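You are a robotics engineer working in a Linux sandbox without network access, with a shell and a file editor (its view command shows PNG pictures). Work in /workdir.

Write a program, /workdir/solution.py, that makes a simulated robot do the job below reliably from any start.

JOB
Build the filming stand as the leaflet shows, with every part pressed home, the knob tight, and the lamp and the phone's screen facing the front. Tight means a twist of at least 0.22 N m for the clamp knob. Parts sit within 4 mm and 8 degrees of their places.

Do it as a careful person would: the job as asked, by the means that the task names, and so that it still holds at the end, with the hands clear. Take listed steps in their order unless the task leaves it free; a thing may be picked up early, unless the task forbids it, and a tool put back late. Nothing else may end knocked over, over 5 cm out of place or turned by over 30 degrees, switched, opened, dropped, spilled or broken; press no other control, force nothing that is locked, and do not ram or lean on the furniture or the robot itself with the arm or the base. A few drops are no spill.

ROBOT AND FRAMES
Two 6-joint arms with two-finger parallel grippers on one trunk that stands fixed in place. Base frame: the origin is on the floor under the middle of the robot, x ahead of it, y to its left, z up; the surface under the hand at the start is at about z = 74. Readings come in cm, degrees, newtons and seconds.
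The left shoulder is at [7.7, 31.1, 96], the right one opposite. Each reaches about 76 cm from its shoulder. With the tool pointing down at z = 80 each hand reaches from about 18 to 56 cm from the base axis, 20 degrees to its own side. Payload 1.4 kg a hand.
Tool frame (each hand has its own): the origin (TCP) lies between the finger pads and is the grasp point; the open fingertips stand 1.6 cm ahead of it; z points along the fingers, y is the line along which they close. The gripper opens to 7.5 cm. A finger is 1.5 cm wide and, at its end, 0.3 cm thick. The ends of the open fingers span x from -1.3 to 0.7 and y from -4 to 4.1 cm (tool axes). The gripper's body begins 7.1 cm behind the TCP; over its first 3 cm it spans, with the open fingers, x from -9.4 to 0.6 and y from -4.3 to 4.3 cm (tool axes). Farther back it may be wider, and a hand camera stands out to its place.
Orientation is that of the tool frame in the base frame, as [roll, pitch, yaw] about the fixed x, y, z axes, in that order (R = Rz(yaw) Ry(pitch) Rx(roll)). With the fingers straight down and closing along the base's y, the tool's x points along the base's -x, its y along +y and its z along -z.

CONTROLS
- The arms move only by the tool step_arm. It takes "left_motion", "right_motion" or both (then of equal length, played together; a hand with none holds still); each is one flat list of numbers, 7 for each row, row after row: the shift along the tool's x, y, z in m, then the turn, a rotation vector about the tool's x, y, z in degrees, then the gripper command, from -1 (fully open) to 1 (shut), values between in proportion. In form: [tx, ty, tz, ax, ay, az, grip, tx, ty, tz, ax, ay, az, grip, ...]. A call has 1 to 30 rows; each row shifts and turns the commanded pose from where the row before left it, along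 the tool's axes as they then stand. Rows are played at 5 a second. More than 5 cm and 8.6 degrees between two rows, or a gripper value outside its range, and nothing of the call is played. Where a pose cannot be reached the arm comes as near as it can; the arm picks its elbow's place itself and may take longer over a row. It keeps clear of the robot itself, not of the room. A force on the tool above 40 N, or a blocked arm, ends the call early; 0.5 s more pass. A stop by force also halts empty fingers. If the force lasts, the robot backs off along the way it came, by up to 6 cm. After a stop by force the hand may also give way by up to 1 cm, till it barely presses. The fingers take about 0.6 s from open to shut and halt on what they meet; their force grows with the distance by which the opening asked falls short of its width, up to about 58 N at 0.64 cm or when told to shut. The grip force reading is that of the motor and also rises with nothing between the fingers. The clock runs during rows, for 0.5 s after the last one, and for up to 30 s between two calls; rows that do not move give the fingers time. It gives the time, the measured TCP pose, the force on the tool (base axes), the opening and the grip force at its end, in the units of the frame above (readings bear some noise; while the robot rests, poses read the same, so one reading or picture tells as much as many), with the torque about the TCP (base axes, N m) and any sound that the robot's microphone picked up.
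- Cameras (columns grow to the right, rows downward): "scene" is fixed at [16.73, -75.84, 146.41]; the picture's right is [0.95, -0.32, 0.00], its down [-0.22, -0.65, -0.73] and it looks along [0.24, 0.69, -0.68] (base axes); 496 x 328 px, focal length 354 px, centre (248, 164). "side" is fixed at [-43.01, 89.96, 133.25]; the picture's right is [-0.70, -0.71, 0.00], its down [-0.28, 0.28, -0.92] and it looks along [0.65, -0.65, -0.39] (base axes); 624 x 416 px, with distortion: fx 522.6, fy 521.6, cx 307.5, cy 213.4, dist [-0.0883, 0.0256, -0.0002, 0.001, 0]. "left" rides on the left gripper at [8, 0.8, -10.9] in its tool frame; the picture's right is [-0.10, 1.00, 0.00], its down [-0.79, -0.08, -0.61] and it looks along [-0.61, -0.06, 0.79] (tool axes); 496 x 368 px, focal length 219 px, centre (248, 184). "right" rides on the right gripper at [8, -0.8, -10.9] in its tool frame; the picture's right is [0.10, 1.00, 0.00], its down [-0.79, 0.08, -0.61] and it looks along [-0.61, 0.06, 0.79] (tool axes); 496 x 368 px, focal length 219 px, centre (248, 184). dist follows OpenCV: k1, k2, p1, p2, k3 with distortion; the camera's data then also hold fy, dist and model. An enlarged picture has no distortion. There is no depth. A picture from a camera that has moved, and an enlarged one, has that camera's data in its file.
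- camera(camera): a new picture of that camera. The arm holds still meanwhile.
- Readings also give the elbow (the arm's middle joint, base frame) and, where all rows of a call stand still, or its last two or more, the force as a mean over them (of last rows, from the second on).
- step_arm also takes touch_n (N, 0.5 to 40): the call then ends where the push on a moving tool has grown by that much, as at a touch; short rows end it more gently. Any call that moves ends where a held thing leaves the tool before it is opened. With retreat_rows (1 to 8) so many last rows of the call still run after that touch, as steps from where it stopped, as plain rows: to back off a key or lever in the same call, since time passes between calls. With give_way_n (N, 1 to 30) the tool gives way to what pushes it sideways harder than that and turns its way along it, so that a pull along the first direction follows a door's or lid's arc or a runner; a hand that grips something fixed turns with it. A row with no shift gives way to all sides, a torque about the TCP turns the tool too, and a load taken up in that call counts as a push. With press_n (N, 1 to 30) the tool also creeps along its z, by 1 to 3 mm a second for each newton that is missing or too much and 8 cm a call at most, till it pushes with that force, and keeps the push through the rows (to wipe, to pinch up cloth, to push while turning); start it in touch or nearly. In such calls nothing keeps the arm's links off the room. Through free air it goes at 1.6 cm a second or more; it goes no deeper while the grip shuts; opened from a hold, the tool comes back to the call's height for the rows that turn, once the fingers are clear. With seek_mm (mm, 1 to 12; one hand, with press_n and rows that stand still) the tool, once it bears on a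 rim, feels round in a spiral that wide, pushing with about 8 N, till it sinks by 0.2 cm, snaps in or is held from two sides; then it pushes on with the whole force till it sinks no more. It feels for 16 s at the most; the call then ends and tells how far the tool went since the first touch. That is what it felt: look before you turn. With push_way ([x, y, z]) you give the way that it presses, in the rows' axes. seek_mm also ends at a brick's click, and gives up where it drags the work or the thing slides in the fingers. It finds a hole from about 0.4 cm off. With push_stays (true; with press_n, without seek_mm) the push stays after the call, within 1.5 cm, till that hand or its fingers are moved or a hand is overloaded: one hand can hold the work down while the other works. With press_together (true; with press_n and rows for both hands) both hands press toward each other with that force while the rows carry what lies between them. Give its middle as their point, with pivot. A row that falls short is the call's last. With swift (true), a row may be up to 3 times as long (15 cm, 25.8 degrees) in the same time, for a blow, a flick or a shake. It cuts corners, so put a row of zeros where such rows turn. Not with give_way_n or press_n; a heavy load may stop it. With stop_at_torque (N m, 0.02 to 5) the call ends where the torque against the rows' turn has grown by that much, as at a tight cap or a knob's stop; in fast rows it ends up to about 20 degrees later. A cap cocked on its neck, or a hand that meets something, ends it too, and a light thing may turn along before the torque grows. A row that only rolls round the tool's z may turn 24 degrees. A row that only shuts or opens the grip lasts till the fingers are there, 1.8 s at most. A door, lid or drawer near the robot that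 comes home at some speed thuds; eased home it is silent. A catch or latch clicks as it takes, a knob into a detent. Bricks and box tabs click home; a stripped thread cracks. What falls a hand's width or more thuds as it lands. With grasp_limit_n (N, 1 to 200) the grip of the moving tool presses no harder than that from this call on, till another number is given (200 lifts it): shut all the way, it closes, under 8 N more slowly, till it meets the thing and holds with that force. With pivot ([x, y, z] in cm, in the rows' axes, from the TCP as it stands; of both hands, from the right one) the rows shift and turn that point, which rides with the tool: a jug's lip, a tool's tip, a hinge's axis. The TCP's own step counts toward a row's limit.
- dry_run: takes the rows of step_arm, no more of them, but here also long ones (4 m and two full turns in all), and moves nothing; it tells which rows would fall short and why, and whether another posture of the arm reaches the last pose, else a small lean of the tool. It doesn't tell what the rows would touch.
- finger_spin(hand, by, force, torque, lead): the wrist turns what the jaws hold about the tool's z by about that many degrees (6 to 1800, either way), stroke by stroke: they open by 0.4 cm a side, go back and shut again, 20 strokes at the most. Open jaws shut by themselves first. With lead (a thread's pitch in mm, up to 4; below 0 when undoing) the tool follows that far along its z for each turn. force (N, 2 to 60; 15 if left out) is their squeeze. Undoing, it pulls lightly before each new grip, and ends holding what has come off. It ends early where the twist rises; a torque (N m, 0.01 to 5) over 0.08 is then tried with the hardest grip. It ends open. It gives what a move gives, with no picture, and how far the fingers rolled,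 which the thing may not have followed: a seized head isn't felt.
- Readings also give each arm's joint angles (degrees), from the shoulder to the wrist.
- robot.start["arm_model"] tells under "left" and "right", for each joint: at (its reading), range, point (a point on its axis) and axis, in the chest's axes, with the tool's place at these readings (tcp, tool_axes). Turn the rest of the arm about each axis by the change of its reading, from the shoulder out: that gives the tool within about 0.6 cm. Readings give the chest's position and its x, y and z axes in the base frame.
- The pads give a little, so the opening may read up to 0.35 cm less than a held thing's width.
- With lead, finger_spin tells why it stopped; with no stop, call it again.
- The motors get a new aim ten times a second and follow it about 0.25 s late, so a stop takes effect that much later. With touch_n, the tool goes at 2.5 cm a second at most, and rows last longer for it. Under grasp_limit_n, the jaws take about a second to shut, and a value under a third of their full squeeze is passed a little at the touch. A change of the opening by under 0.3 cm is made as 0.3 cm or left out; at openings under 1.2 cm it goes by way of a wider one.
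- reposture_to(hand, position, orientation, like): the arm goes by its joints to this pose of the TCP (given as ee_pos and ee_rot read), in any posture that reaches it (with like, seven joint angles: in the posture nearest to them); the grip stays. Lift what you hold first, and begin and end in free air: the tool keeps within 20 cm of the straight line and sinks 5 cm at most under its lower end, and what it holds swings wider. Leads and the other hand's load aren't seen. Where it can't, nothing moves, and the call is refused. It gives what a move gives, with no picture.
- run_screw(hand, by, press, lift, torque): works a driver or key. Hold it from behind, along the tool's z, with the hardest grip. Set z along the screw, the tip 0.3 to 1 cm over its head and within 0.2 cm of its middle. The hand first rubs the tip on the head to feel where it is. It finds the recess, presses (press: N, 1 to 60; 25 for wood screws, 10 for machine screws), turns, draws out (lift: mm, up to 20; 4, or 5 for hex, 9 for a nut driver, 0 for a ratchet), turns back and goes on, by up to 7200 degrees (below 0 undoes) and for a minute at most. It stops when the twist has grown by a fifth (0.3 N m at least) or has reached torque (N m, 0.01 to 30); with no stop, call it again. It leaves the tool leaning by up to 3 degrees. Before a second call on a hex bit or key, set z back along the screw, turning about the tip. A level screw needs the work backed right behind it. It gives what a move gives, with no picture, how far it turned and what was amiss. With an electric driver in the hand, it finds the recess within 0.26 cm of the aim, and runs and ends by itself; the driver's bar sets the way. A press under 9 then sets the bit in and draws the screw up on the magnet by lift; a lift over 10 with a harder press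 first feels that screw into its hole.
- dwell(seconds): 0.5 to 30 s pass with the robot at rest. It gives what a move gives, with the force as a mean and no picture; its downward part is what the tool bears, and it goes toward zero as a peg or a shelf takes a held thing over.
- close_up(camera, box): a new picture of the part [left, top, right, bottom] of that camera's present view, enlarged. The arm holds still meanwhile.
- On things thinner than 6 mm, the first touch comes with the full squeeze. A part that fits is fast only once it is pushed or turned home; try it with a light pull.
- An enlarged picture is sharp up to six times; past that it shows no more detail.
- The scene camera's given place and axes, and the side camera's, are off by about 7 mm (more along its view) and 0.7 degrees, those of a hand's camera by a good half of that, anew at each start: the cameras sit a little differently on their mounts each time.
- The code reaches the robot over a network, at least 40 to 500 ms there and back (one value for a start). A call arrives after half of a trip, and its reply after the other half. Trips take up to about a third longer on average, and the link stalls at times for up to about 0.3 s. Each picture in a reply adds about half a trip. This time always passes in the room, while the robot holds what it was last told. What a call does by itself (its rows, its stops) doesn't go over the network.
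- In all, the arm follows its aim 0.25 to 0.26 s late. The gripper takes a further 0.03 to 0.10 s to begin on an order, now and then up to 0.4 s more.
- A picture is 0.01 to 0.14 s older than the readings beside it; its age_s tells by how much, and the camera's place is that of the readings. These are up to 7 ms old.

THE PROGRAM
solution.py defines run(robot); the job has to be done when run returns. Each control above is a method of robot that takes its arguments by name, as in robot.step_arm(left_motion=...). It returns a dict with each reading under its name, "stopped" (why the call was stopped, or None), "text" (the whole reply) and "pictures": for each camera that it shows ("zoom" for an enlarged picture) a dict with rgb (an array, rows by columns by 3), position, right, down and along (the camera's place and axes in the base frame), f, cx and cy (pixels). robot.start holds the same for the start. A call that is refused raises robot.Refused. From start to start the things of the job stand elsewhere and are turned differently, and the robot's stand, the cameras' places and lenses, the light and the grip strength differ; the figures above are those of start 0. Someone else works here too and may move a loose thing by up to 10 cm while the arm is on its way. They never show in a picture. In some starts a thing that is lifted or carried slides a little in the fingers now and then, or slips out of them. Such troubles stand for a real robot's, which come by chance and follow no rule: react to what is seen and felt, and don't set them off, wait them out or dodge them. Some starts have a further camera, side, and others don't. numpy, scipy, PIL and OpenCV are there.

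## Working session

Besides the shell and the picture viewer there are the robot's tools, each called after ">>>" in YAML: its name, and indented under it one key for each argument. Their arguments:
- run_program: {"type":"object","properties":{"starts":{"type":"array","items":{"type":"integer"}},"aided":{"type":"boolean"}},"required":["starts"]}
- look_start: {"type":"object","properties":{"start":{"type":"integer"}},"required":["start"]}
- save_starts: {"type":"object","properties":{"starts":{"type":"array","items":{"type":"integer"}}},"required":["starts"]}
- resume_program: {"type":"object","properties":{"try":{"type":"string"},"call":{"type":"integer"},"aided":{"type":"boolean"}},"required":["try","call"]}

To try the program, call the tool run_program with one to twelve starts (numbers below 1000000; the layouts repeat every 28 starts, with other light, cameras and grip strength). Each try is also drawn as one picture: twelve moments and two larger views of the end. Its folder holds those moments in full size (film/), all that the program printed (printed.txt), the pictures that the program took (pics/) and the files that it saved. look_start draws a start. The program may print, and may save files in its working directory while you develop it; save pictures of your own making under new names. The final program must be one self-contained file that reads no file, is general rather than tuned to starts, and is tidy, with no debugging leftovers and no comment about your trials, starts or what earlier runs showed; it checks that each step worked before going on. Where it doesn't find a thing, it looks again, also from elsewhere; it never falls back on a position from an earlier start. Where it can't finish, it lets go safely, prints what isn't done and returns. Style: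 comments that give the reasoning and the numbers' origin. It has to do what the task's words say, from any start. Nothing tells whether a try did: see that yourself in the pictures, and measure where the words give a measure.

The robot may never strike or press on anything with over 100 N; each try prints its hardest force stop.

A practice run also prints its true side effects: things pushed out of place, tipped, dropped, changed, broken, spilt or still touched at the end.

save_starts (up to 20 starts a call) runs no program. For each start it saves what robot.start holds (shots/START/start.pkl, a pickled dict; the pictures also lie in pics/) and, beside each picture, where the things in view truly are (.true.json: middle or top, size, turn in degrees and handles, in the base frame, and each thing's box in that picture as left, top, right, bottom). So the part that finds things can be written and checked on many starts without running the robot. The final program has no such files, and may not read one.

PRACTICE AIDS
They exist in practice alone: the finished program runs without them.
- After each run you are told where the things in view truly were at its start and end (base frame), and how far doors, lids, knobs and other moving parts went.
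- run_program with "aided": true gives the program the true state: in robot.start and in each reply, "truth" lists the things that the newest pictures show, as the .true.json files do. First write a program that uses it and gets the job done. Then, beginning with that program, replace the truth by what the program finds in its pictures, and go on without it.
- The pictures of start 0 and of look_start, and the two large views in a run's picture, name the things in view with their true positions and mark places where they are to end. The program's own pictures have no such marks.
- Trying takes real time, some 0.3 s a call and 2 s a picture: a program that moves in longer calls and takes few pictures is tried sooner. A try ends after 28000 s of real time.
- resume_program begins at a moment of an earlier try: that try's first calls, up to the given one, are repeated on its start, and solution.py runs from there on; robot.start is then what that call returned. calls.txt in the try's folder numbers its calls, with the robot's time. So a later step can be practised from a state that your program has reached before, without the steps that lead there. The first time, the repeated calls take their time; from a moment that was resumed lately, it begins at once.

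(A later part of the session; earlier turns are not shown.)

```bash
cd /workdir; cat src/i_*.py; grep -n "def stand_arm" -A45 src/d_*.py
```

```text
from h_plan import *

# --------------------------------------------------------------------------------------
# Finding things wherever and however they lie. Poses are guessed by laying a model edge on
# an edge in a picture, judged by edges and colours in all views, and the best are fitted.
# --------------------------------------------------------------------------------------
# Hue and its half-width, least and most saturation, least and most brightness, with the bench top as
# grey of brightness 1. The ranges hold nine tenths of what each colour shows in light, shade and glare.
COLOURS = {"black": (0, 180, 0, 0.3, 0, 0.68), "dark": (0, 180, 0, 0.15, 0.15, 0.83), "mat": (0, 180, 0, 0.12, 0.7, 1.2),
           "metal": (0, 180, 0, 0.3, 0.5, 9), "light": (0, 180, 0, 0.28, 0.35, 9), "white": (0, 180, 0, 0.14, 1.15, 9),
           "red": (2, 7, 0.3, 1, 0.25, 9), "orange": (24, 4, 0.62, 1, 0.3, 9), "yellow": (40, 4, 0.5, 1, 0.35, 9),
           "blue": (221, 12, 0.3, 1, 0.25, 9), "purple": (290, 45, 0.18, 1, 0.2, 9), "wood": (30, 5, 0.3, 0.58, 0.35, 9),
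           "hole": (0, 180, 0.2, 1, 0, 0.9), "led": (0, 180, 0, 0.55, 1.0, 9), "phone": (0, 180, 0, 1, 0, 1.1),
           "pale": (0, 180, 0, 1, 0.92, 9), "amber": (38, 14, 0.26, 1, 0.5, 9), "bench": (0, 180, 0, 0.3, 0.65, 1.6)}
SUPPORTS = (WORK_BOARD, PHONE_BLOCK, PHONE_IN_BLOCK, PARTS_BLOCK, BASE)  # flat things that others may lie on
# The holes in which parts stand: 2.2 cm deep for the column, 1.4 for a peg, 1.7 for the phone.
PEG_HOLES = [(PHONE_BLOCK, shift(1.8, 0, 0.8) @ turn(Z, 90)), (PARTS_BLOCK, shift(3, 0, 0.8)), (PARTS_BLOCK, shift(-3, -6, 0.8))]
PHONE_SLOT, SLOT_PLAY = shift(-2, 0, 0.45) @ turn(Z, 90), spread(0.04, 0.1, 0.02, 0.1, 1, 0.3)
HOLES = {COLUMN: [(PARTS_BLOCK, shift(-3, 7))], PHONE: [(PHONE_BLOCK, PHONE_SLOT)],
         CRADLE: PEG_HOLES, LAMP: PEG_HOLES, MICROPHONE: PEG_HOLES}
# Things whose front and back have one outline: colours that only one of the two has, with the share of it that each
# covers, and points on it. The lamp's panel is pale; in a shade that hides this, its diodes still show amber.
SIDED = {PHONE: ({"purple": 1.0}, np.array([(x, 0.45, z) for x in range(-6, 7, 2) for z in (3.5, 5, 6)])),
         LAMP: ({"pale": 1.0, "amber": 0.3}, np.array([(x, -1.0, z) for x in np.linspace(-2.2, 2.2, 15) for z in np.linspace(3, 5.6, 9)]))}
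# But for its peg and slot, the cradle is a square bar: it looks much the same on each side, and slid along its length.
ROLLS, SLIDES = np.array([about(2.4 * Z, turn(X, angle)) for angle in (0, 90, 180, 270)]), (0, -0.8, 0.8, -1.6, 1.6)
DIRECTIONS = np.array([(math.sqrt(1 - z * z) * math.cos(2.4 * k), math.sqrt(1 - z * z) * math.sin(2.4 * k), z)
                       for k, z in enumerate(np.linspace(-0.992, 0.992, 128))])


def introduce(bench, kind, T, cov):
    """A newly known thing. The phone comes with its block, in whose slot it stands."""
    thing = Thing(kind, bench.room, T, cov)
    bench.things += [thing, Thing(PHONE, thing, PHONE_SLOT, SLOT_PLAY)] if kind is PHONE_BLOCK else [thing]
    return thing


def likeness(hsv, ranges):
    """1 within a colour's ranges, falling to 0 outside."""
    hue, half, least_s, most_s, least_v, most_v = np.moveaxis(np.asarray(ranges, np.float32), -1, 0)
    off = np.abs((hsv[..., 0] * np.float32(1.5) - hue + 180) % 360 - 180)
    s, v = hsv[..., 1] / np.float32(250), hsv[..., 2] / np.float32(80)
    excess = np.max([(off - half) / 5, (least_s - s) / 0.1, (s - most_s) / 0.1, (least_v - v) / 0.2, (v - most_v) / 0.2], 0)
    return np.clip(1 - excess, 0, 1)


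def merit(kind, result):
    """The support of a fit. Of the cradle's, half goes by its few short edges, since the long ones fit in many ways."""
    return (result.support + result.crosswise) / 2 if kind is CRADLE else result.support


class Looks:
    """For each direction from which a kind is seen: some points on its edges, on its faces and just outside it."""

    def __init__(self, kind):
        shape, rows = kind.shape, []
        points, normals, colours = surface(shape.solids, shape.reach / 7)
        inner = np.minimum(cKDTree(shape.point).query(points)[0] / 0.25, 1) ** 2
        ranges = np.array([COLOURS[colour] for colour in colours])
        for direction in DIRECTIONS:
            eye = shape.middle + 9000 * direction
            edge, along, out, _ = shape.outline(eye, 1 + len(shape.point) // 400)
            halo = edge + 0.9 * out
            halo = halo[~shape.hides(halo - 50 * direction, eye) & out.any(1)]
            i = np.linspace(0, len(edge) - 1, 56).astype(int)
            area = (0.01 + inner) * np.maximum(normals @ direction, 0) * ~shape.hides(points + 0.02 * normals, eye)
            j = np.searchsorted(np.cumsum(area), (np.arange(24) + 0.5) / 24 * area.sum())
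            rows.append((edge[i], along[i], np.r_[points[j], halo[np.linspace(0, len(halo) - 1, 16).astype(int)]],
                         np.r_[ranges[j], [COLOURS["bench"]] * 16]))
        self.edges, self.along, self.faces, self.ranges = (np.array(column, np.float32) for column in zip(*rows))
        self.keys = [c for c in sorted(set(colours)) if np.mean(colours == c) > 0.15 and c != "phone"]


looks = functools.lru_cache(None)(Looks)


class Clues:
    """A view's edges and colours, and the part of it that the robot and the known things account for."""

    def __init__(self, view, bench):
        self.view = view
        image = view.smooth(0.8)
        gx, gy = (cv2.Sobel(image, cv2.CV_32F, *order, scale=0.25) for order in ((1, 0), (0, 1)))
        size = np.hypot(gx, gy)
        gx, gy = (np.take_along_axis(g, size.argmax(2)[..., None], 2)[..., 0] for g in (gx, gy))
        floor = 2.5 * np.percentile(size.max(2), 35) + 0.04 * image.mean(2)
        edges = cv2.Canny(np.int16(100 * gx / floor), np.int16(100 * gy / floor), 60, 110, L2gradient=True) > 0
        # The direction of an edge is averaged over some pixels, as twice its angle.
        doubled = cv2.GaussianBlur(np.dstack([gx * gx - gy * gy, 2 * gx * gy]), (0, 0), 1.5)
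        angle = (np.arctan2(doubled[..., 1], doubled[..., 0]) / 2 + math.pi / 2) % math.pi
        self.pixels, self.angles = np.argwhere(edges)[:, ::-1], angle[edges]
        # nearness[k]: pixels to the next edge that runs within 17 degrees of k eighths of a half turn.
        self.nearness = np.array([np.minimum(cv2.distanceTransform(
            np.uint8(~(edges & (np.abs((angle * 8 / math.pi - k + 4) % 8 - 4) < 0.75))), cv2.DIST_L2, 3), 255)
            for k in range(8)], np.uint8)
        self.explain(bench.standing())
        grid = np.mgrid[:view.size[0]:6, :view.size[1]:6].reshape(2, -1).T
        ground = view.ground(grid, BOARD)
        grid = grid[bench.on_table(ground) & self.bare[grid[:, 1], grid[:, 0]] & ~TRUNK.hides(ground, view.camera[:3, 3])]
        # Colours are taken against the bench top's grey. That is a little above the median, for most parts are darker.
        # A view that shows little of the bench goes by the camera's last one.
        if len(grid) > 1000 or view.name not in bench.greys:
            bench.greys[view.name] = np.percentile(image[grid[:, 1], grid[:, 0]] if len(grid) > 20 else image.reshape(-1, 3), 60, axis=0)
        self.hsv = np.uint8(np.minimum(cv2.cvtColor(image / bench.greys[view.name], cv2.COLOR_RGB2HSV) * (1 / 1.5, 250, 80), 255))

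    def explain(self, things):
        view = self.view
        view.camera = view.eye.T
        known, filled = np.zeros((2, *view.size[::-1]), np.uint8)

        def fill(mask, shape, T):
            for solid in shape.solids:
                points = apply(T, solid.corners)
                if apply(inv(view.camera), points)[:, 2].min() < 1:
                    points = np.linspace(points[:, None], points, 12).reshape(-1, 3)
                    points = points[apply(inv(view.camera), points)[:, 2] > 0.5]
                if len(points):
                    cv2.fillConvexPoly(mask, cv2.convexHull(np.int32(view.project(points).round())), 1)

        for shape, T in view.covers:
            fill(known, shape, view.camera @ T)
        for centre, radius in view.balls:
            depth = apply(inv(view.camera), centre)[2]
            if depth > radius:
                cv2.circle(known, np.int32(view.project(centre)).tolist(), int(view.f * radius / depth), 1, -1)
        for thing in things:
            if thing.kind is not WORK_BOARD:
                fill(filled if thing.kind in SUPPORTS else known, thing.kind.body, thing.T)
            if thing.kind in SUPPORTS:
                points, along, _, _ = thing.kind.shape.outline(apply(inv(thing.T), view.camera[:3, 3]), 2)
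                ends = apply(thing.T, points[:, None] + along[:, None] * thing.kind.shape.step * np.array([[-1], [1]]))
                cv2.polylines(known, np.int32(view.project(ends).round()), False, 1)
        self.open = cv2.dilate(known, np.ones((5, 5), np.uint8)) == 0
        self.open[[0, -1]] = self.open[:, [0, -1]] = False
        self.bare = self.open & (filled == 0)

    def at(self, pixels):
        pixels = np.clip(np.rint(pixels), 0, self.view.size - 1).astype(int)
        return pixels[..., 1], pixels[..., 0]

    def judge(self, kind, poses, tolerance):
        """For each pose: the matched and the open share of its edges, of its faces and of its surroundings."""
        view, look = self.view, looks(kind)
        T = (inv(view.camera) @ poses).astype(np.float32)
        middle = apply(T, kind.shape.middle[None])[:, 0]
        seen = np.argmin(np.einsum("nij,ni->nj", T[:, :3, :3], middle) @ DIRECTIONS.T, 1)
        points, along, faces = apply(T, look.edges[seen]), look.along[seen] @ np.swapaxes(T[:, :3, :3], 1, 2), apply(T, look.faces[seen])
        depth = np.maximum(points[..., 2:], 1)
        flat = points[..., :2] / depth
        run = along[..., :2] - flat * along[..., 2:]
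        at = self.at(flat * view.f + view.centre)
        off = self.nearness[(np.rint(np.arctan2(run[..., 1], run[..., 0]) * (8 / math.pi)).astype(int) % 8, *at)]
        edges, edges_open = np.exp(-0.5 * (off / (1 + tolerance * view.f / depth[..., 0])) ** 2), self.open[at]
        at = self.at(faces[..., :2] / np.maximum(faces[..., 2:], 1) * view.f + view.centre)
        colours = likeness(self.hsv[at], look.ranges[seen])
        terms = (edges, edges_open), (colours[:, :24], self.open[at][:, :24]), (colours[:, 24:], self.bare[at][:, 24:])
        return np.array([[(value * counts).mean(1), counts.mean(1)] for value, counts in terms])

    def guess(self, kind, bench, level):
        """Poses in which one of the kind's level edges lies on an open edge beside one of its colours."""
        view, look = self.view, looks(kind)
        if kind is LEAFLET:
            # It is full of edges; but it stands behind the board and faces the robot.
            return np.array([bench.board.T @ shift(x, y) @ turn(Z, yaw) @ kind.rests[0]
                             for x, y, yaw in RANDOM.uniform((-25, 24, -15), (25, 44, 15), (2500, 3))])
        seeds = np.flatnonzero(self.open[self.at(self.pixels)] & bench.on_table(view.ground(self.pixels, BOARD + 1)))
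        across = np.c_[-np.sin(self.angles[seeds]), np.cos(self.angles[seeds])]
        beside = self.hsv[self.at(self.pixels[seeds] + np.multiply.outer((-3, 3), across))]
        seeds = seeds[np.max([likeness(beside, COLOURS[key]) for key in look.keys], (0, 1), initial=0) > 0.7]
        if len(seeds) < 15:
            return np.zeros((0, 4, 4))
        seeds = RANDOM.choice(seeds, min(6 * len(seeds), 12000 if kind.shape.reach > 20 else 3500))
        pixels, angles = self.pixels[seeds], self.angles[seeds]
        # The first rest is the most common one. Now and then a small thing leans on another.
        poses = np.array(kind.rests)[RANDOM.integers(len(kind.rests), size=len(seeds)) * (RANDOM.random(len(seeds)) < 0.7)]
        leans = RANDOM.uniform(-0.6, 0.6, len(seeds)) * (RANDOM.random(len(seeds)) < 0.25) * (kind.shape.reach < 8.5)
        poses[:, :3] = rotations(leans[:, None] * np.eye(3)[RANDOM.integers(2, size=len(seeds))]) @ poses[:, :3]
        poses[:, 2, 3] -= apply(poses, kind.body.corners)[..., 2].min(1)
        side = RANDOM.choice(np.flatnonzero(DIRECTIONS[:, 2] > 0.5), len(seeds))
        seen = np.argmax(np.einsum("nij,ni->nj", poses[:, :3, :3], DIRECTIONS[side]) @ DIRECTIONS.T, 1)
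        along = look.along[seen] @ np.swapaxes(poses[:, :3, :3], 1, 2)
        rows, which = np.arange(len(seeds)), (RANDOM.random(along.shape[:2]) * (np.abs(along[..., 2]) < 0.3)).argmax(1)
        point, along = apply(poses, look.edges[seen, which][:, None])[:, 0], along[rows, which]
        height = level(view.ground(pixels, BOARD + point[:, 2])) + point[:, 2]
        spot = view.ground(pixels, height)
        run = view.ground(pixels + np.c_[np.cos(angles), np.sin(angles)], height) - spot
        yaw = np.arctan2(run[:, 1], run[:, 0]) - np.arctan2(along[:, 1], along[:, 0]) + math.pi * RANDOM.integers(2, size=len(seeds))
        motion = np.tile(np.eye(4), (len(seeds), 1, 1))
        motion[:, :3, :3] = rotations(np.outer(yaw, Z))
        motion[:, :3, 3] = spot - apply(motion, point[:, None])[:, 0]
        return motion @ poses


class Search:
    """A search for things in some views. askew: by how many degrees their camera may still be out."""

    def __init__(self, bench, views, tumbled=False, askew=0.0):
        self.bench, self.tumbled, self.askew, self.clues = bench, tumbled, askew, [Clues(view, bench) for view in views]
        self._map_heights()

    def _map_heights(self):
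        """Heights of what a thing may lie on, on a grid of 0.25 cm; each is shrunk by one cell."""
        self.heights = np.full((480, 720), TABLE, np.float32)
        solids = [apply(t.T, solid.corners) for t in self.bench.standing() if t.kind is not LEAFLET for solid in t.kind.body.solids]
        for corners in sorted(solids, key=lambda corners: corners[:, 2].max()):
            # Nothing lies on what is as narrow and tall as the stand or the phone.
            if corners[:, 2].max() < BOARD + 4:
                cv2.fillConvexPoly(self.heights, cv2.convexHull(np.int32(4 * corners[:, [1, 0]] + (360.5, 0.5))), corners[:, 2].max())
        self.heights = cv2.erode(self.heights, np.ones((3, 3), np.uint8))

    def level(self, points):
        cells = np.clip(np.rint(4 * points[..., :2] + (0, 360)), 0, (479, 719)).astype(int)
        return self.heights[cells[..., 0], cells[..., 1]]

    def dropped(self, kind, poses):
        probes = apply(poses, kind.probes[:120])
        poses = poses.copy()
        poses[:, 2, 3] += (self.level(probes) - probes[..., 2]).max(1)
        return poses

    def odds(self, kind, poses):
        """Unless it has fallen, a thing needs more evidence for lying otherwise than steadily or standing in a hole."""
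        return np.where((np.abs(poses[:, 2, 2] - kind.rests[0][2, 2]) < 0.5) | (poses[:, 2, 2] > 0.9) | self.tumbled, 1, 0.7)

    def matches(self, kind, poses, tolerance, clues=None):
        """For each pose: how well its edges match, and how well its colours do. What no view shows matches poorly."""
< truncated lines 227-272 >
... * step).reshape(-1, 40)
            poses = trials.reshape(-1, 40, 4, 4)[np.arange(len(poses)), scores.argmax(1)]
        return poses, scores.max(1)

    def showing(self, kind, T, share=0.25):
        """The views that hold a good part of a thing at a pose, the sharpest first."""
        views = [(clue.view, clue.view.share(kind, T)) for clue in self.clues]
        views.sort(key=lambda pair: -pair[1] ** 2 * pair[0].f / norm(pair[0].camera[:3, 3] - T[:3, 3]))
        return [view for view, part in views if part > share]

    def best(self, kind, *hints):
        """The likeliest pose of one more thing of this kind, as a fit with a score; hints are tried as well."""
        self._map_heights()
        kind = PHONE_IN_BLOCK if kind is PHONE_BLOCK else kind
        tolerance, guesses = 0.15 + 0.03 * kind.shape.reach, []
        for clue in self.clues:
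            clue.explain(self.bench.standing())
            # The phone can only stand in its slot, unless it has fallen.
            poses = clue.guess(kind, self.bench, self.level) if kind is not PHONE or self.tumbled else ()
            if len(poses):
                guesses += list(poses[np.argsort(-self.judge(kind, poses, tolerance, [clue]))[:150]])
        poses = [block.T @ hole @ turn(Z, angle) for holder, hole in HOLES.get(kind, []) for block in self.bench.all(holder)
                 for angle in range(0, 90 if kind is PHONE else 360 // kind.turns, 90)]
        if poses:
            poses = list(self.unlike(kind, np.array(poses), self.judge(kind, np.array(poses), tolerance), 2))
        results = [self.weigh(kind, T, 1) for T in poses + list(hints)]
        for hint in hints:
            if apply(hint, kind.body.corners)[:, 2].min() > BOARD + 3:
                # What was last on the stand may be perched there, any way askew.
                poses = np.array([nudge(hint, twist) for twist in RANDOM.normal(size=(4000, 6)) * (0.6, 0.6, 0.7, 0.25, 0.25, 0.25)])
                results += [self.weigh(kind, T, 5) for T in self.unlike(kind, poses, self.judge(kind, poses, 0.2), 6)]
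        if guesses:
            guesses, leans = self.dropped(kind, np.array(guesses)), kind not in SUPPORTS and kind is not LEAFLET
            guesses = self.unlike(kind, guesses, self.judge(kind, guesses, tolerance), 12)
            for lean in range(1 + leans):
                leaders = self.unlike(kind, *self.refine(kind, guesses, lean), 2)
                # A thing turned end for end or on its back has much the same outline, so these are tried too.
                flips = [about(kind.shape.middle, turn(axis, 180)) for axis in (X, Y, Z)]
                flips = [T for T in leaders[0] @ np.array(flips)
                         if kind is not LEAFLET and max(rest[2, :3] @ T[2, :3] for rest in kind.rests) > 0.8]
                for T in self.unlike(kind, *self.refine(kind, np.array([*leaders, *flips]), lean), 3):
                    results.append(self.weigh(kind, T, 4 if lean else 0.7))
                    # Leaning takes more evidence where nothing known props the thing up.
                    flat, angle = self.flattened(kind, results[-1].T)
                    laid = self.dropped(kind, results[-1].T[None])[0]
                    if lean and apply(laid, kind.shape.middle)[2] > apply(flat, kind.shape.middle)[2] - 0.05:
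                        results[-1].score *= 0.72
        if kind is CRADLE and results:
            leader = max(results, key=lambda result: result.score)
            results += [self.weigh(kind, T, 2) for T in self.refine(kind, leader.T @ ROLLS, 0)[0]]
        best = max(results, key=lambda result: result.score, default=Fit(None, None, None, 0, 0))
        # It is clear how the thing lies unless another way to lie at that place fits nearly as well.
        rivals = [r.score for r in results if norm(np.ptp(apply(np.array([r.T, best.T]), kind.shape.middle[None]), axis=0)) < 3
                  and min(apart(r.T, best.T @ S)[1] for S in kind.symmetries) > 25]
        best.clear = best.score > 1.25 * max(rivals, default=0) and (kind not in SIDED or self.facing(kind, best.T) > 0.08)
        return best

    def weigh(self, kind, T, lean):
        """Fit a pose, which may lean by some degrees, and score it. Each view may be 1 mm out, so each has its own say."""
        views, items, hiders = self.showing(kind, T, 0.1)[:5], [(kind.shape, np.eye(4))], self.bench.hiders()
        if kind in SIDED and self.facing(kind, T) < 0:
            T = T @ turn(Z, 180)
        play = 0.2 + 0.02 * kind.shape.reach
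        cov = spread(play, play, play, lean + self.askew, lean + self.askew, 3)
        # To a camera that is askew, a thing on the table is nearer or further than it seems.
        sight = math.radians(self.askew) * (T[:3, 3] - self.clues[0].view.camera[:3, 3])
        cov[:3, :3] += np.outer(sight, sight)
        result = max((fit(views, items, T @ shift(x), cov, hiders) for x in (SLIDES if kind is CRADLE else [0])),
                     key=lambda option: option.support + option.crosswise)
        singles = [fit([view], items, result.T, spread(0.1, 0.1, 0.1, 0.4, 0.4, 0.4), hiders, rounds=2) for view in views]
        support = sum(merit(kind, f) * f.count for f in singles) / (10 + sum(f.count for f in singles))
        result.witness = max(zip(views, singles), key=lambda pair: pair[1].support * min(pair[1].count, 120), default=[None])[0]
        # Colour has already picked the candidates; between them, edges tell best.
        (edges,), (look,) = self.matches(kind, result.T[None], 0.1)
        result.score = support * edges ** 2 * math.sqrt(look) * self.odds(kind, result.T[None])[0]
        return result

    def facing(self, kind, T):
        """Above 0 if the views show the telling colours on the face that should have them rather than on the other."""
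        colours, face = SIDED[kind]
        evidence, hiders = 0.0, self.bench.hiders(*self.bench.all(kind))
        for clue, side in itertools.product(self.clues, (1, -1)):
            points, outward = apply(T, face * (1, side, 1)), side * np.sign(face[0, 1]) * T[:3, 1]
            squarely = max(0, outward @ unit(clue.view.camera[:3, 3] - points.mean(0)) - 0.15)
            seen, hsv = clue.view.unhidden(points, hiders), clue.hsv[clue.at(clue.view.project(points))]
            shown = sum(np.mean(seen * likeness(hsv, COLOURS[colour])) / share for colour, share in colours.items())
            evidence += side * squarely * (min(shown, seen.mean()) - 0.45 * seen.mean())
        return evidence

    def admit(self, views):
        """Take in more views, and let the known things in them correct their cameras."""
        for view in views:
            view.camera = view.eye.T
            self.clues.append(Clues(view, self.bench))
            self.check(view)

    def check(self, view):
        for thing in sorted(self.bench.standing(), key=lambda t: -t.shape.reach):
            if thing.kind is WORK_BOARD or thing.sure and view.share(thing.kind, thing.T) > 0.25:
                self.bench.observe(view, thing, least=0.45)

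    def collect(self, kinds, least):
        """Seek things of these kinds; returns the kinds that were not found.

        The large ones come first, for parts lie on them, and the leaflet has pictures of parts. Then
        the best fit is always believed first, so that no weak one covers another thing.
        """
        missing = []
        for large in (True, False):
            wanted, fits = [kind for kind in kinds if (kind in SUPPORTS or kind is LEAFLET) == large], {}
            while wanted:
                for kind in wanted:
                    fits[kind] = fits.get(kind) or self.best(kind)
                kind = max(wanted, key=lambda k: fits[k].score)
                if fits[kind].score < least:
                    break
                wanted.remove(kind)
                thing = self.adopt(kind, fits.pop(kind))
                fits = {k: f for k, f in fits.items()
                        if not f.score or thing.kind.body.distance(apply(inv(thing.T) @ f.T, k.probes)).min() > 0.3}
            missing += wanted
        return missing

    def settled(self, kind, T):
        """A fitted pose laid on what is under it, flat if it nearly is, and how far that may be out."""
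        laid, angle = self.flattened(kind, T)
        flat = kind in SUPPORTS or angle < 3.5
        if not flat:
            laid = self.dropped(kind, T[None])[0]
        if kind in SUPPORTS:
            return laid, spread(2, 2, 0.03, 0.1, 0.1, 3)
        # What would have to be lifted far for that stands in a hole, and what would have to sink far is on the stand.
        if not -3 < laid[2, 3] - T[2, 3] < 0.9:
            return T, spread(2, 2, 0.3, 5, 5, 5)
        return laid, spread(2, 2, 0.1, 2, 2, 5) if flat else spread(2, 2, 0.1 + 0.03 * kind.shape.reach, 5, 5, 5)

    def adopt(self, kind, result, thing=None):
        """Believe a fit: tie the thing to the camera that bears it out best, then let the other views check it."""
        bench, views = self.bench, self.showing(kind, result.T)
        T, cov = self.settled(kind, result.T)
        if thing is None:
            thing = introduce(bench, kind, T, cov)
        thing.reset(bench.room, T, cov)
        thing.sure = result.clear and result.score > (0.28 if kind in SUPPORTS else 0.38)
        if result.witness:
            H = thing.jacobian(T[:3, 3]) - result.witness.eye.jacobian(T[:3, 3])
            bench.belief.update(H, inv(result.cov), inv(result.cov) @ between(T, result.T), spread(0.06, 0.06, 0.1, 0.5, 0.5, 0.4))
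        for view in views[:5]:
            if view is not result.witness:
                bench.observe(view, thing)
        return thing


def find_board(clue):
    """The board's edges are faint, but all round them its grey is bluer and darker than the table's beige."""
    view, along = clue.view, (np.arange(14) + 0.5) / 7 - 1
    rims = [[(42 * a, s * (17.5 + out), 0) for a in along] for out in (-1.2, 1.2) for s in (1, -1)]
    ends = [[(s * (42 + out), 17.5 * a, 0) for a in along] for out in (-1.2, 1.2) for s in (1, -1)]
    pairs = np.concatenate([np.reshape(rims, (2, -1, 3)), np.reshape(ends, (2, -1, 3))], 1)
    # A plan of the table in cells of 0.5 cm, from x = -20 and y = -90.
    pixels = view.project(np.dstack([*np.mgrid[-20:110:0.5, -90:90:0.5], np.full((260, 360), BOARD - 0.3)]))
    plan = np.log(view.sample(pixels, 1.0) + 5)
    blue, light = plan[..., 2] - plan[..., 0], np.where(clue.open[clue.at(pixels)], plan[..., 1], np.nan)
    x, y = (np.ravel(cells)[:, None] for cells in np.mgrid[90:180, 110:250])
    best = 0.0, None
    for yaw in np.arange(-110, -69.9, 1.25):
        inside, outside = ((x + dx, y + dy) for dx, dy, _ in np.rint(2 * apply(turn(Z, yaw), pairs)).astype(int).transpose(0, 2, 1))
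        bluer, darker = blue[inside] - blue[outside], light[outside] - light[inside]
        score = ((bluer > 0.05) & (bluer < 0.3) & (darker > 0.03) & (darker < 0.45)).mean(1)
        near = score > score.max() - 0.03
        if score.max() > best[0]:
            best = score.max(), shift(np.median(x[near]) / 2 - 20, np.median(y[near]) / 2 - 90, TABLE) @ turn(Z, yaw)
    return best
48:def stand_arm(name, length, colour):
49-    bar = box(length - 2.89, 1.76, 0, 1.57, colour, ((length + 0.51) / 2, 0))
50-    return Kind(name, walls((3.39, 3.39), (2.11, 2.11), 0, 2, colour) + bar
51-                + walls((2.38, 2.38), (1.29, 1.29), 0, 1.99, colour, (length, 0)),
52-                box(3.4, 3.4, 0, 2, colour) + bar + box(2.4, 2.4, 0, 2, colour, (length, 0)),
53-                rests=[-Z, Z, (0.5 / length, 1, 0), (0.5 / length, -1, 0)], steady=4,
54-                grips=[((0, 0, 1.25), Y, 3.4, 0), ((3.9, 0, 1.15), Y, 1.76, 1.5), ((3.9, 0, 0.8), Z, 1.57, 3),
55-                       ((length, 0, 1.25), Y, 2.4, 4)])
56-
57-
58-def holed(wide, deep, holes):
59-    """A wooden block with the mouths of its holes (x, y, width, depth) drawn on top."""
60-    return box(wide, deep, 0, 2.2, "wood") + [box(w, d, 2.2, 2.21, "hole", (x, y))[0] for x, y, w, d in holes]
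61-
62-
63-PEG = box(1.19, 1.19, 0, 1.4, "black", radius=0.05)
64-SOCKET, FRAME = (0, 2.5), (6.8, -3.4)
65-
66-BASE = Kind("base", box(20, 14, 0, 1.2, "dark", radius=0.2) + walls((3.78, 3.78), (2.1, 2.1), 1.2, 3.4, "dark", SOCKET)
67-            + walls((3.8, 5.6), (3.2, 5.0), 1.2, 1.79, "dark", FRAME) + box(6.05, 1.82, 1.2, 1.22, "white", (-5.49, -5.4)),
68-            box(20, 14, 0, 1.2, "dark") + box(3.8, 3.8, 1.2, 3.4, "dark", SOCKET) + box(3.8, 5.6, 1.2, 1.8, "dark", FRAME),
69-            grips=both_ways((*SOCKET, 2.4), 3.8), mass=1.4)
70-REMOTE = Kind("shutter remote", box(3.0, 4.8, 0, 1.56, "white", radius=0.28) + lathe([(0.91, 1.56), (0.91, 1.6)], "red"),
71-              box(3.0, 4.8, 0, 1.6, "white"), turns=2, rests=[-Z, X, Z], steady=2,
72-              grips=[((0, 0, 1.55), X, 3.0, 0), ((0, 0, 1.55), Y, 4.8, 0.5), ((0, 0, 1.1), X, 3.0, 0.5)])
73-COLUMN = Kind("column", box(1.95, 1.95, 0, 2.2, "metal") + box(3.17, 3.17, 2.2, 2.56, "metal")
74-              + box(1.95, 1.95, 2.56, 13.78, "metal") + lathe([(0.4, 13.78), (0.4, 15.6)], "metal", sides=12),
75-              box(1.96, 1.96, 0, 15.6, "metal") + box(3.2, 3.2, 2.2, 2.6, "metal"),
76-              turns=4, rests=[(1, 0, 0.054), -Z], mass=0.15,
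77-              grips=[g for z, cost in ((1.1, 1.5), (4, 0.8), (6, 0.3), (8, 0), (10, 0.2), (12.4, 0.6))
78-                     for g in both_ways((0, 0, z), 2.0, cost)])
79-SLEEVE = Kind("sleeve", walls((3.17, 3.17), (2.11, 2.11), 0, 1.8, "black"), box(3.2, 3.2, 0, 1.8, "black"),
80-              turns=4, rests=[-Z, X], grips=both_ways((0, 0, 1.2), 3.2))
81-SHORT_ARM, LONG_ARM = stand_arm("short arm", 7.5, "red"), stand_arm("long arm", 11.5, "blue")
82-MEDIUM_ARM = stand_arm("medium arm", 8.0, "yellow")
83-KNOB = Kind("clamp knob", lathe([(1.81, 0), (1.81, 1.79), (1.61, 1.99)], "black")
84-            + lathe([(0.45, -0.01), (0.45, 0)], "hole", sides=12),
85-            lathe([(1.87, 0), (1.87, 2.0)], "black", sides=12), turns=24, rests=[-Z, X, Z], steady=2, grips=all_round(1.2, 3.6))
86-CRADLE = Kind("cradle", PEG + box(15.6, 1.78, 1.4, 1.73, "light") + walls((15.6, 1.78), (15.0, 1.01), 1.73, 3.39, "light"),
87-              PEG + box(15.6, 1.8, 1.4, 3.4, "light"), turns=2, rests=[Y, Z], mass=0.05,
88-              grips=[((x, 0, 2.6), Y, 1.8, (x / 4) ** 2) for x in (0, -2.5, 2.5, -5, 5, -6.8, 6.8)]
89-              + [((x, 0, 2.4), Z, 2.0, (x / 4) ** 2) for x in (-2.6, 2.6, -3.8, 3.8, -5.5, 5.5)] + [((0, 0, 0.25), X, 1.2, 4)])
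90-LAMP = Kind("lamp", PEG + box(2.18, 2.18, 1.4, 2.0, "black", radius=0.08) + box(6.4, 1.94, 2.0, 6.6, "black", radius=0.3)
91-            + box(5.8, 0.04, 2.28, 6.29, "led", (0, -0.99)),
92-            PEG + box(2.2, 2.2, 1.4, 2.0, "black") + box(6.4, 2.0, 2.0, 6.6, "black"),
93-            rests=[(0, 1, 0.02), (0, -1, 0.02), X, -X, Z], steady=2, mass=0.08,
```

```bash
cd /workdir; sed -n 292,378p src/k_*.py; sed -n 225,275p src/i_*.py
```

```text
        self.built = [base]

    # ---- fitting a part

    def hover(self, plan, gap, slack, aside=(0, 0), tries=6):
        """Hold the load's lower end a gap over its mate's mouth, to within some slack."""
        T = shift(*aside) @ plan.tool_at(plan.goal.depth + gap)
        if abs(plan.offset[2] - plan.goal.depth - gap) > 0.3:
            plan.arm.line(T, 0.2)
        plan.arm.settle(T, plan.mouth, spread(slack, slack, 3 * slack, *[16 * slack] * 3), tries)

    def look_across(self, plan):
        """Have the free hand see the load and its mate from the side, if it can get there."""
        arm, middle = plan.arm, plan.T[:3, 3] + plan.goal.depth * Z
        eye = arm.eye.T[:3, 3] - middle
        try:
            self.bench.go_look(middle, 22, middle + np.array([eye, eye * (-1, -1, 1), Z]), arm)
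        except Trouble as trouble:
            return print(f"Leaving out a view: {trouble}.")
        self.look_at_stand(arm, np.vstack([plan.goal.parent.corners, arm.load.corners]), 2, camera=arm.twin.side)

    def line_up(self, plan, across):
        """Bring the load just over its mate's mouth, and see from all sides how the two stand."""
        arm = plan.arm
        self.hover(plan, 0.8, 0.15)
        self.look_at_stand(arm, np.vstack([plan.goal.parent.corners, arm.load.corners]))
        if across:
            self.look_across(plan)
        self.hover(plan, 0.4, 0.1)
        fits = [self.look_at_stand(arm, plan.mouth[None], 6, camera=camera)[1] for camera in self.bench.eyes.keys() - SIDES]
        if not across and any(map(belied, fits)) and max(held.support for held in fits) < SEEN:
            return self.line_up(plan, True)
        self.look_at_stand(arm, plan.mouth + np.outer((2.5, -1.5), Z), 3)

    def tap(self, plan, aside):
        """Lower the load lightly a little aside of the mouth's middle; returns where it starts and where it ends."""
        self.hover(plan, 0.3, 0.05, aside, 3)
        start = plan.offset[:2]
        plan.arm.line(shift(*aside) @ plan.tool_at(plan.goal.depth - 0.75), 0.1, force=-Z)
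        return np.array([start, plan.offset[:2]])

    def enter(self, plan):
        """Bring the load's lower end into its mate.

        The parts have no chamfers and about 1 mm of play, and the cameras are as far out. The wrist is too soft
        to slide a part about on a rim, so it is tapped down, each time where the mouth now most likely is.
        """
        arm, goal = plan.arm, plan.goal
        if self.look_at_stand(arm, jump=NUDGE)[0].support < 0.25:
            self.base.checked = False
            raise Trouble("the stand is not where it was")
        self.hover(plan, goal.rise - goal.depth, 0.15)
        # Of an offset at a slot, only the part across it counts.
        drift, tight = np.zeros(2), np.outer(goal.T[:2, 1], goal.T[:2, 1]) if goal.finish == "slot" else np.eye(2)
        for doubt, taps in ((0.09, 4), (0.09, 6), (0.15, 8), (0.22, 8)):
            # The holding hand's camera is a poor judge of the phone and of the foam.
            self.line_up(plan, taps > 4 or goal.finish == "slot" or arm.load.kind.soft)
            mouths = doubt * RANDOM.normal(size=(600, 2)) @ tight
            odds, near = np.ones(600), np.exp(-((mouths[:, None] - mouths) ** 2).sum(2) / (2 * 0.06 ** 2))
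            for _ in range(taps):
                start, end = self.tap(plan, mouths[(near @ odds).argmax()] - drift / 2) @ tight
                if plan.offset[2] < goal.depth - min(0.42, goal.depth / 2):
                    return
                # The load creeps sideways as it comes down and bears on the rim, and has tried all that way.
                drift += 0.6 * (end - start - drift)
                for spot in np.linspace(start, end, 4):
                    odds *= 1 - 0.5 * np.exp(-((mouths - spot) ** 2).sum(1) / (2 * 0.06 ** 2))
        raise Trouble(f"the {arm.load.name} does not go in")

    def sink(self, plan):
        """Slide the load down in short strokes, each aimed at the mate's axis anew. If it sticks, press a little."""
        stuck, lowest = 0, plan.offset[2]
        while stuck < 4 and lowest > plan.short + 0.25:
            plan.arm.line(plan.tool_at(max(plan.short - 0.1, lowest - 2)), 0.2, force=-2 * stuck * Z)
            stuck, lowest = stuck + 1 if plan.offset[2] > lowest - 0.15 else 0, min(lowest, plan.offset[2])

    def slot_in(self, plan):
        """Put a long part into a slot that is barely longer: one corner first, on to the slot's end, and then level.

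        Leaning by 7 degrees, its other corner stays 1.8 cm higher, and the slot's walls guide it down. It is led
        0.7 cm past the end, so that the soft wrist keeps it there with a newton or two.
        """
        arm, goal, half = plan.arm, plan.goal, plan.arm.load.kind.shape.high[0]
        leaning = max((Drop(0, arm, goal, shift(-way) @ about(way * half * X, turn(Y, 7 * way)), tip=way * half * X)
                       for way in (1, -1)), key=lambda option: leeway(arm.joints(option.tool_at(goal.rise))))
        self.enter(leaning)
        onward, half_in = plan.T[:3, :3] @ unit(leaning.tip), leaning.tool_at(goal.depth / 2)
    def matches(self, kind, poses, tolerance, clues=None):
        """For each pose: how well its edges match, and how well its colours do. What no view shows matches poorly."""
        sums = np.tile(np.array([[[0.06], [0.3]], [[0.06], [0.3]], [[0.06], [0.1]]]), len(poses))
        middles = apply(poses, kind.shape.middle[None])[:, 0]
        for clue in clues or self.clues:
            view = clue.view
            margin = kind.shape.reach * view.f / np.linalg.norm(middles - view.camera[:3, 3], axis=1)
            near = np.flatnonzero(view.holds(view.project(middles), -0.7 * margin[:, None]))
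            if len(near):
                sums[..., near] += clue.judge(kind, poses[near], tolerance)
        edges, colours, halo = sums[:, 0] / sums[:, 1]
        return edges, (0.2 + 0.8 * colours) * (0.3 + 0.7 * halo)

    def judge(self, kind, poses, tolerance, clues=None):
        return np.prod(self.matches(kind, poses, tolerance, clues), 0) * self.odds(kind, poses)

    def unlike(self, kind, poses, scores, count):
        """The best few poses that differ from each other."""
        order, chosen = np.argsort(-scores), []
        marks = kind.shape.middle + 0.6 * np.diag(kind.shape.high - kind.shape.middle)
        places = apply(poses[order], marks)
        while len(order) and len(chosen) < count:
            chosen.append(order[0])
            twins = apply(poses[order[0]] @ kind.symmetries, marks)
            far = np.linalg.norm(places[:, None] - twins, axis=-1).max(2).min(1) > 0.4 + 0.15 * kind.shape.reach
            order, places = order[far], places[far]
        return poses[chosen]

    def flattened(self, kind, T):
        """A pose laid flat in the nearest of the kind's ways to rest, and the angle that this takes."""
        ups = (np.array(kind.rests)[:, None] @ kind.symmetries)[..., 2, :3].reshape(-1, 3) @ T[:3, :3].T
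        flat = about(apply(T, kind.shape.middle), swing(ups[ups[:, 2].argmax()], Z)) @ T
        return self.dropped(kind, flat[None])[0], apart(T, flat)[1]

    def refine(self, kind, poses, lean):
        """Let each pose creep toward a better match, leaning too if it may."""
        reach, middle = kind.shape.reach, kind.shape.middle
        for scale in (1.0, 0.8, 0.6, 0.4, 0.25):
            step = scale * (0.25 + 0.04 * reach)
            trials = np.repeat(poses, 40, 0)
            noise = RANDOM.normal(size=(len(trials), 5)) * (RANDOM.random((len(trials), 5)) < 0.6)
            noise[::40] = 0
            centres = apply(trials, middle[None])[:, 0] + step * noise[:, :3] * (1, 1, 0)
            tilt = 0.15 * scale * lean
            trials[:, :3, :3] = rotations(noise[:, [3, 4, 2]] * (tilt, tilt, step / reach)) @ trials[:, :3, :3]
            trials[:, :3, 3] = centres - trials[:, :3, :3] @ middle
            trials = self.dropped(kind, trials)
            scores = self.judge(kind, trials, 0.6 * step).reshape(-1, 40)
            poses = trials.reshape(-1, 40, 4, 4)[np.arange(len(poses)), scores.argmax(1)]
        return poses, scores.max(1)
```

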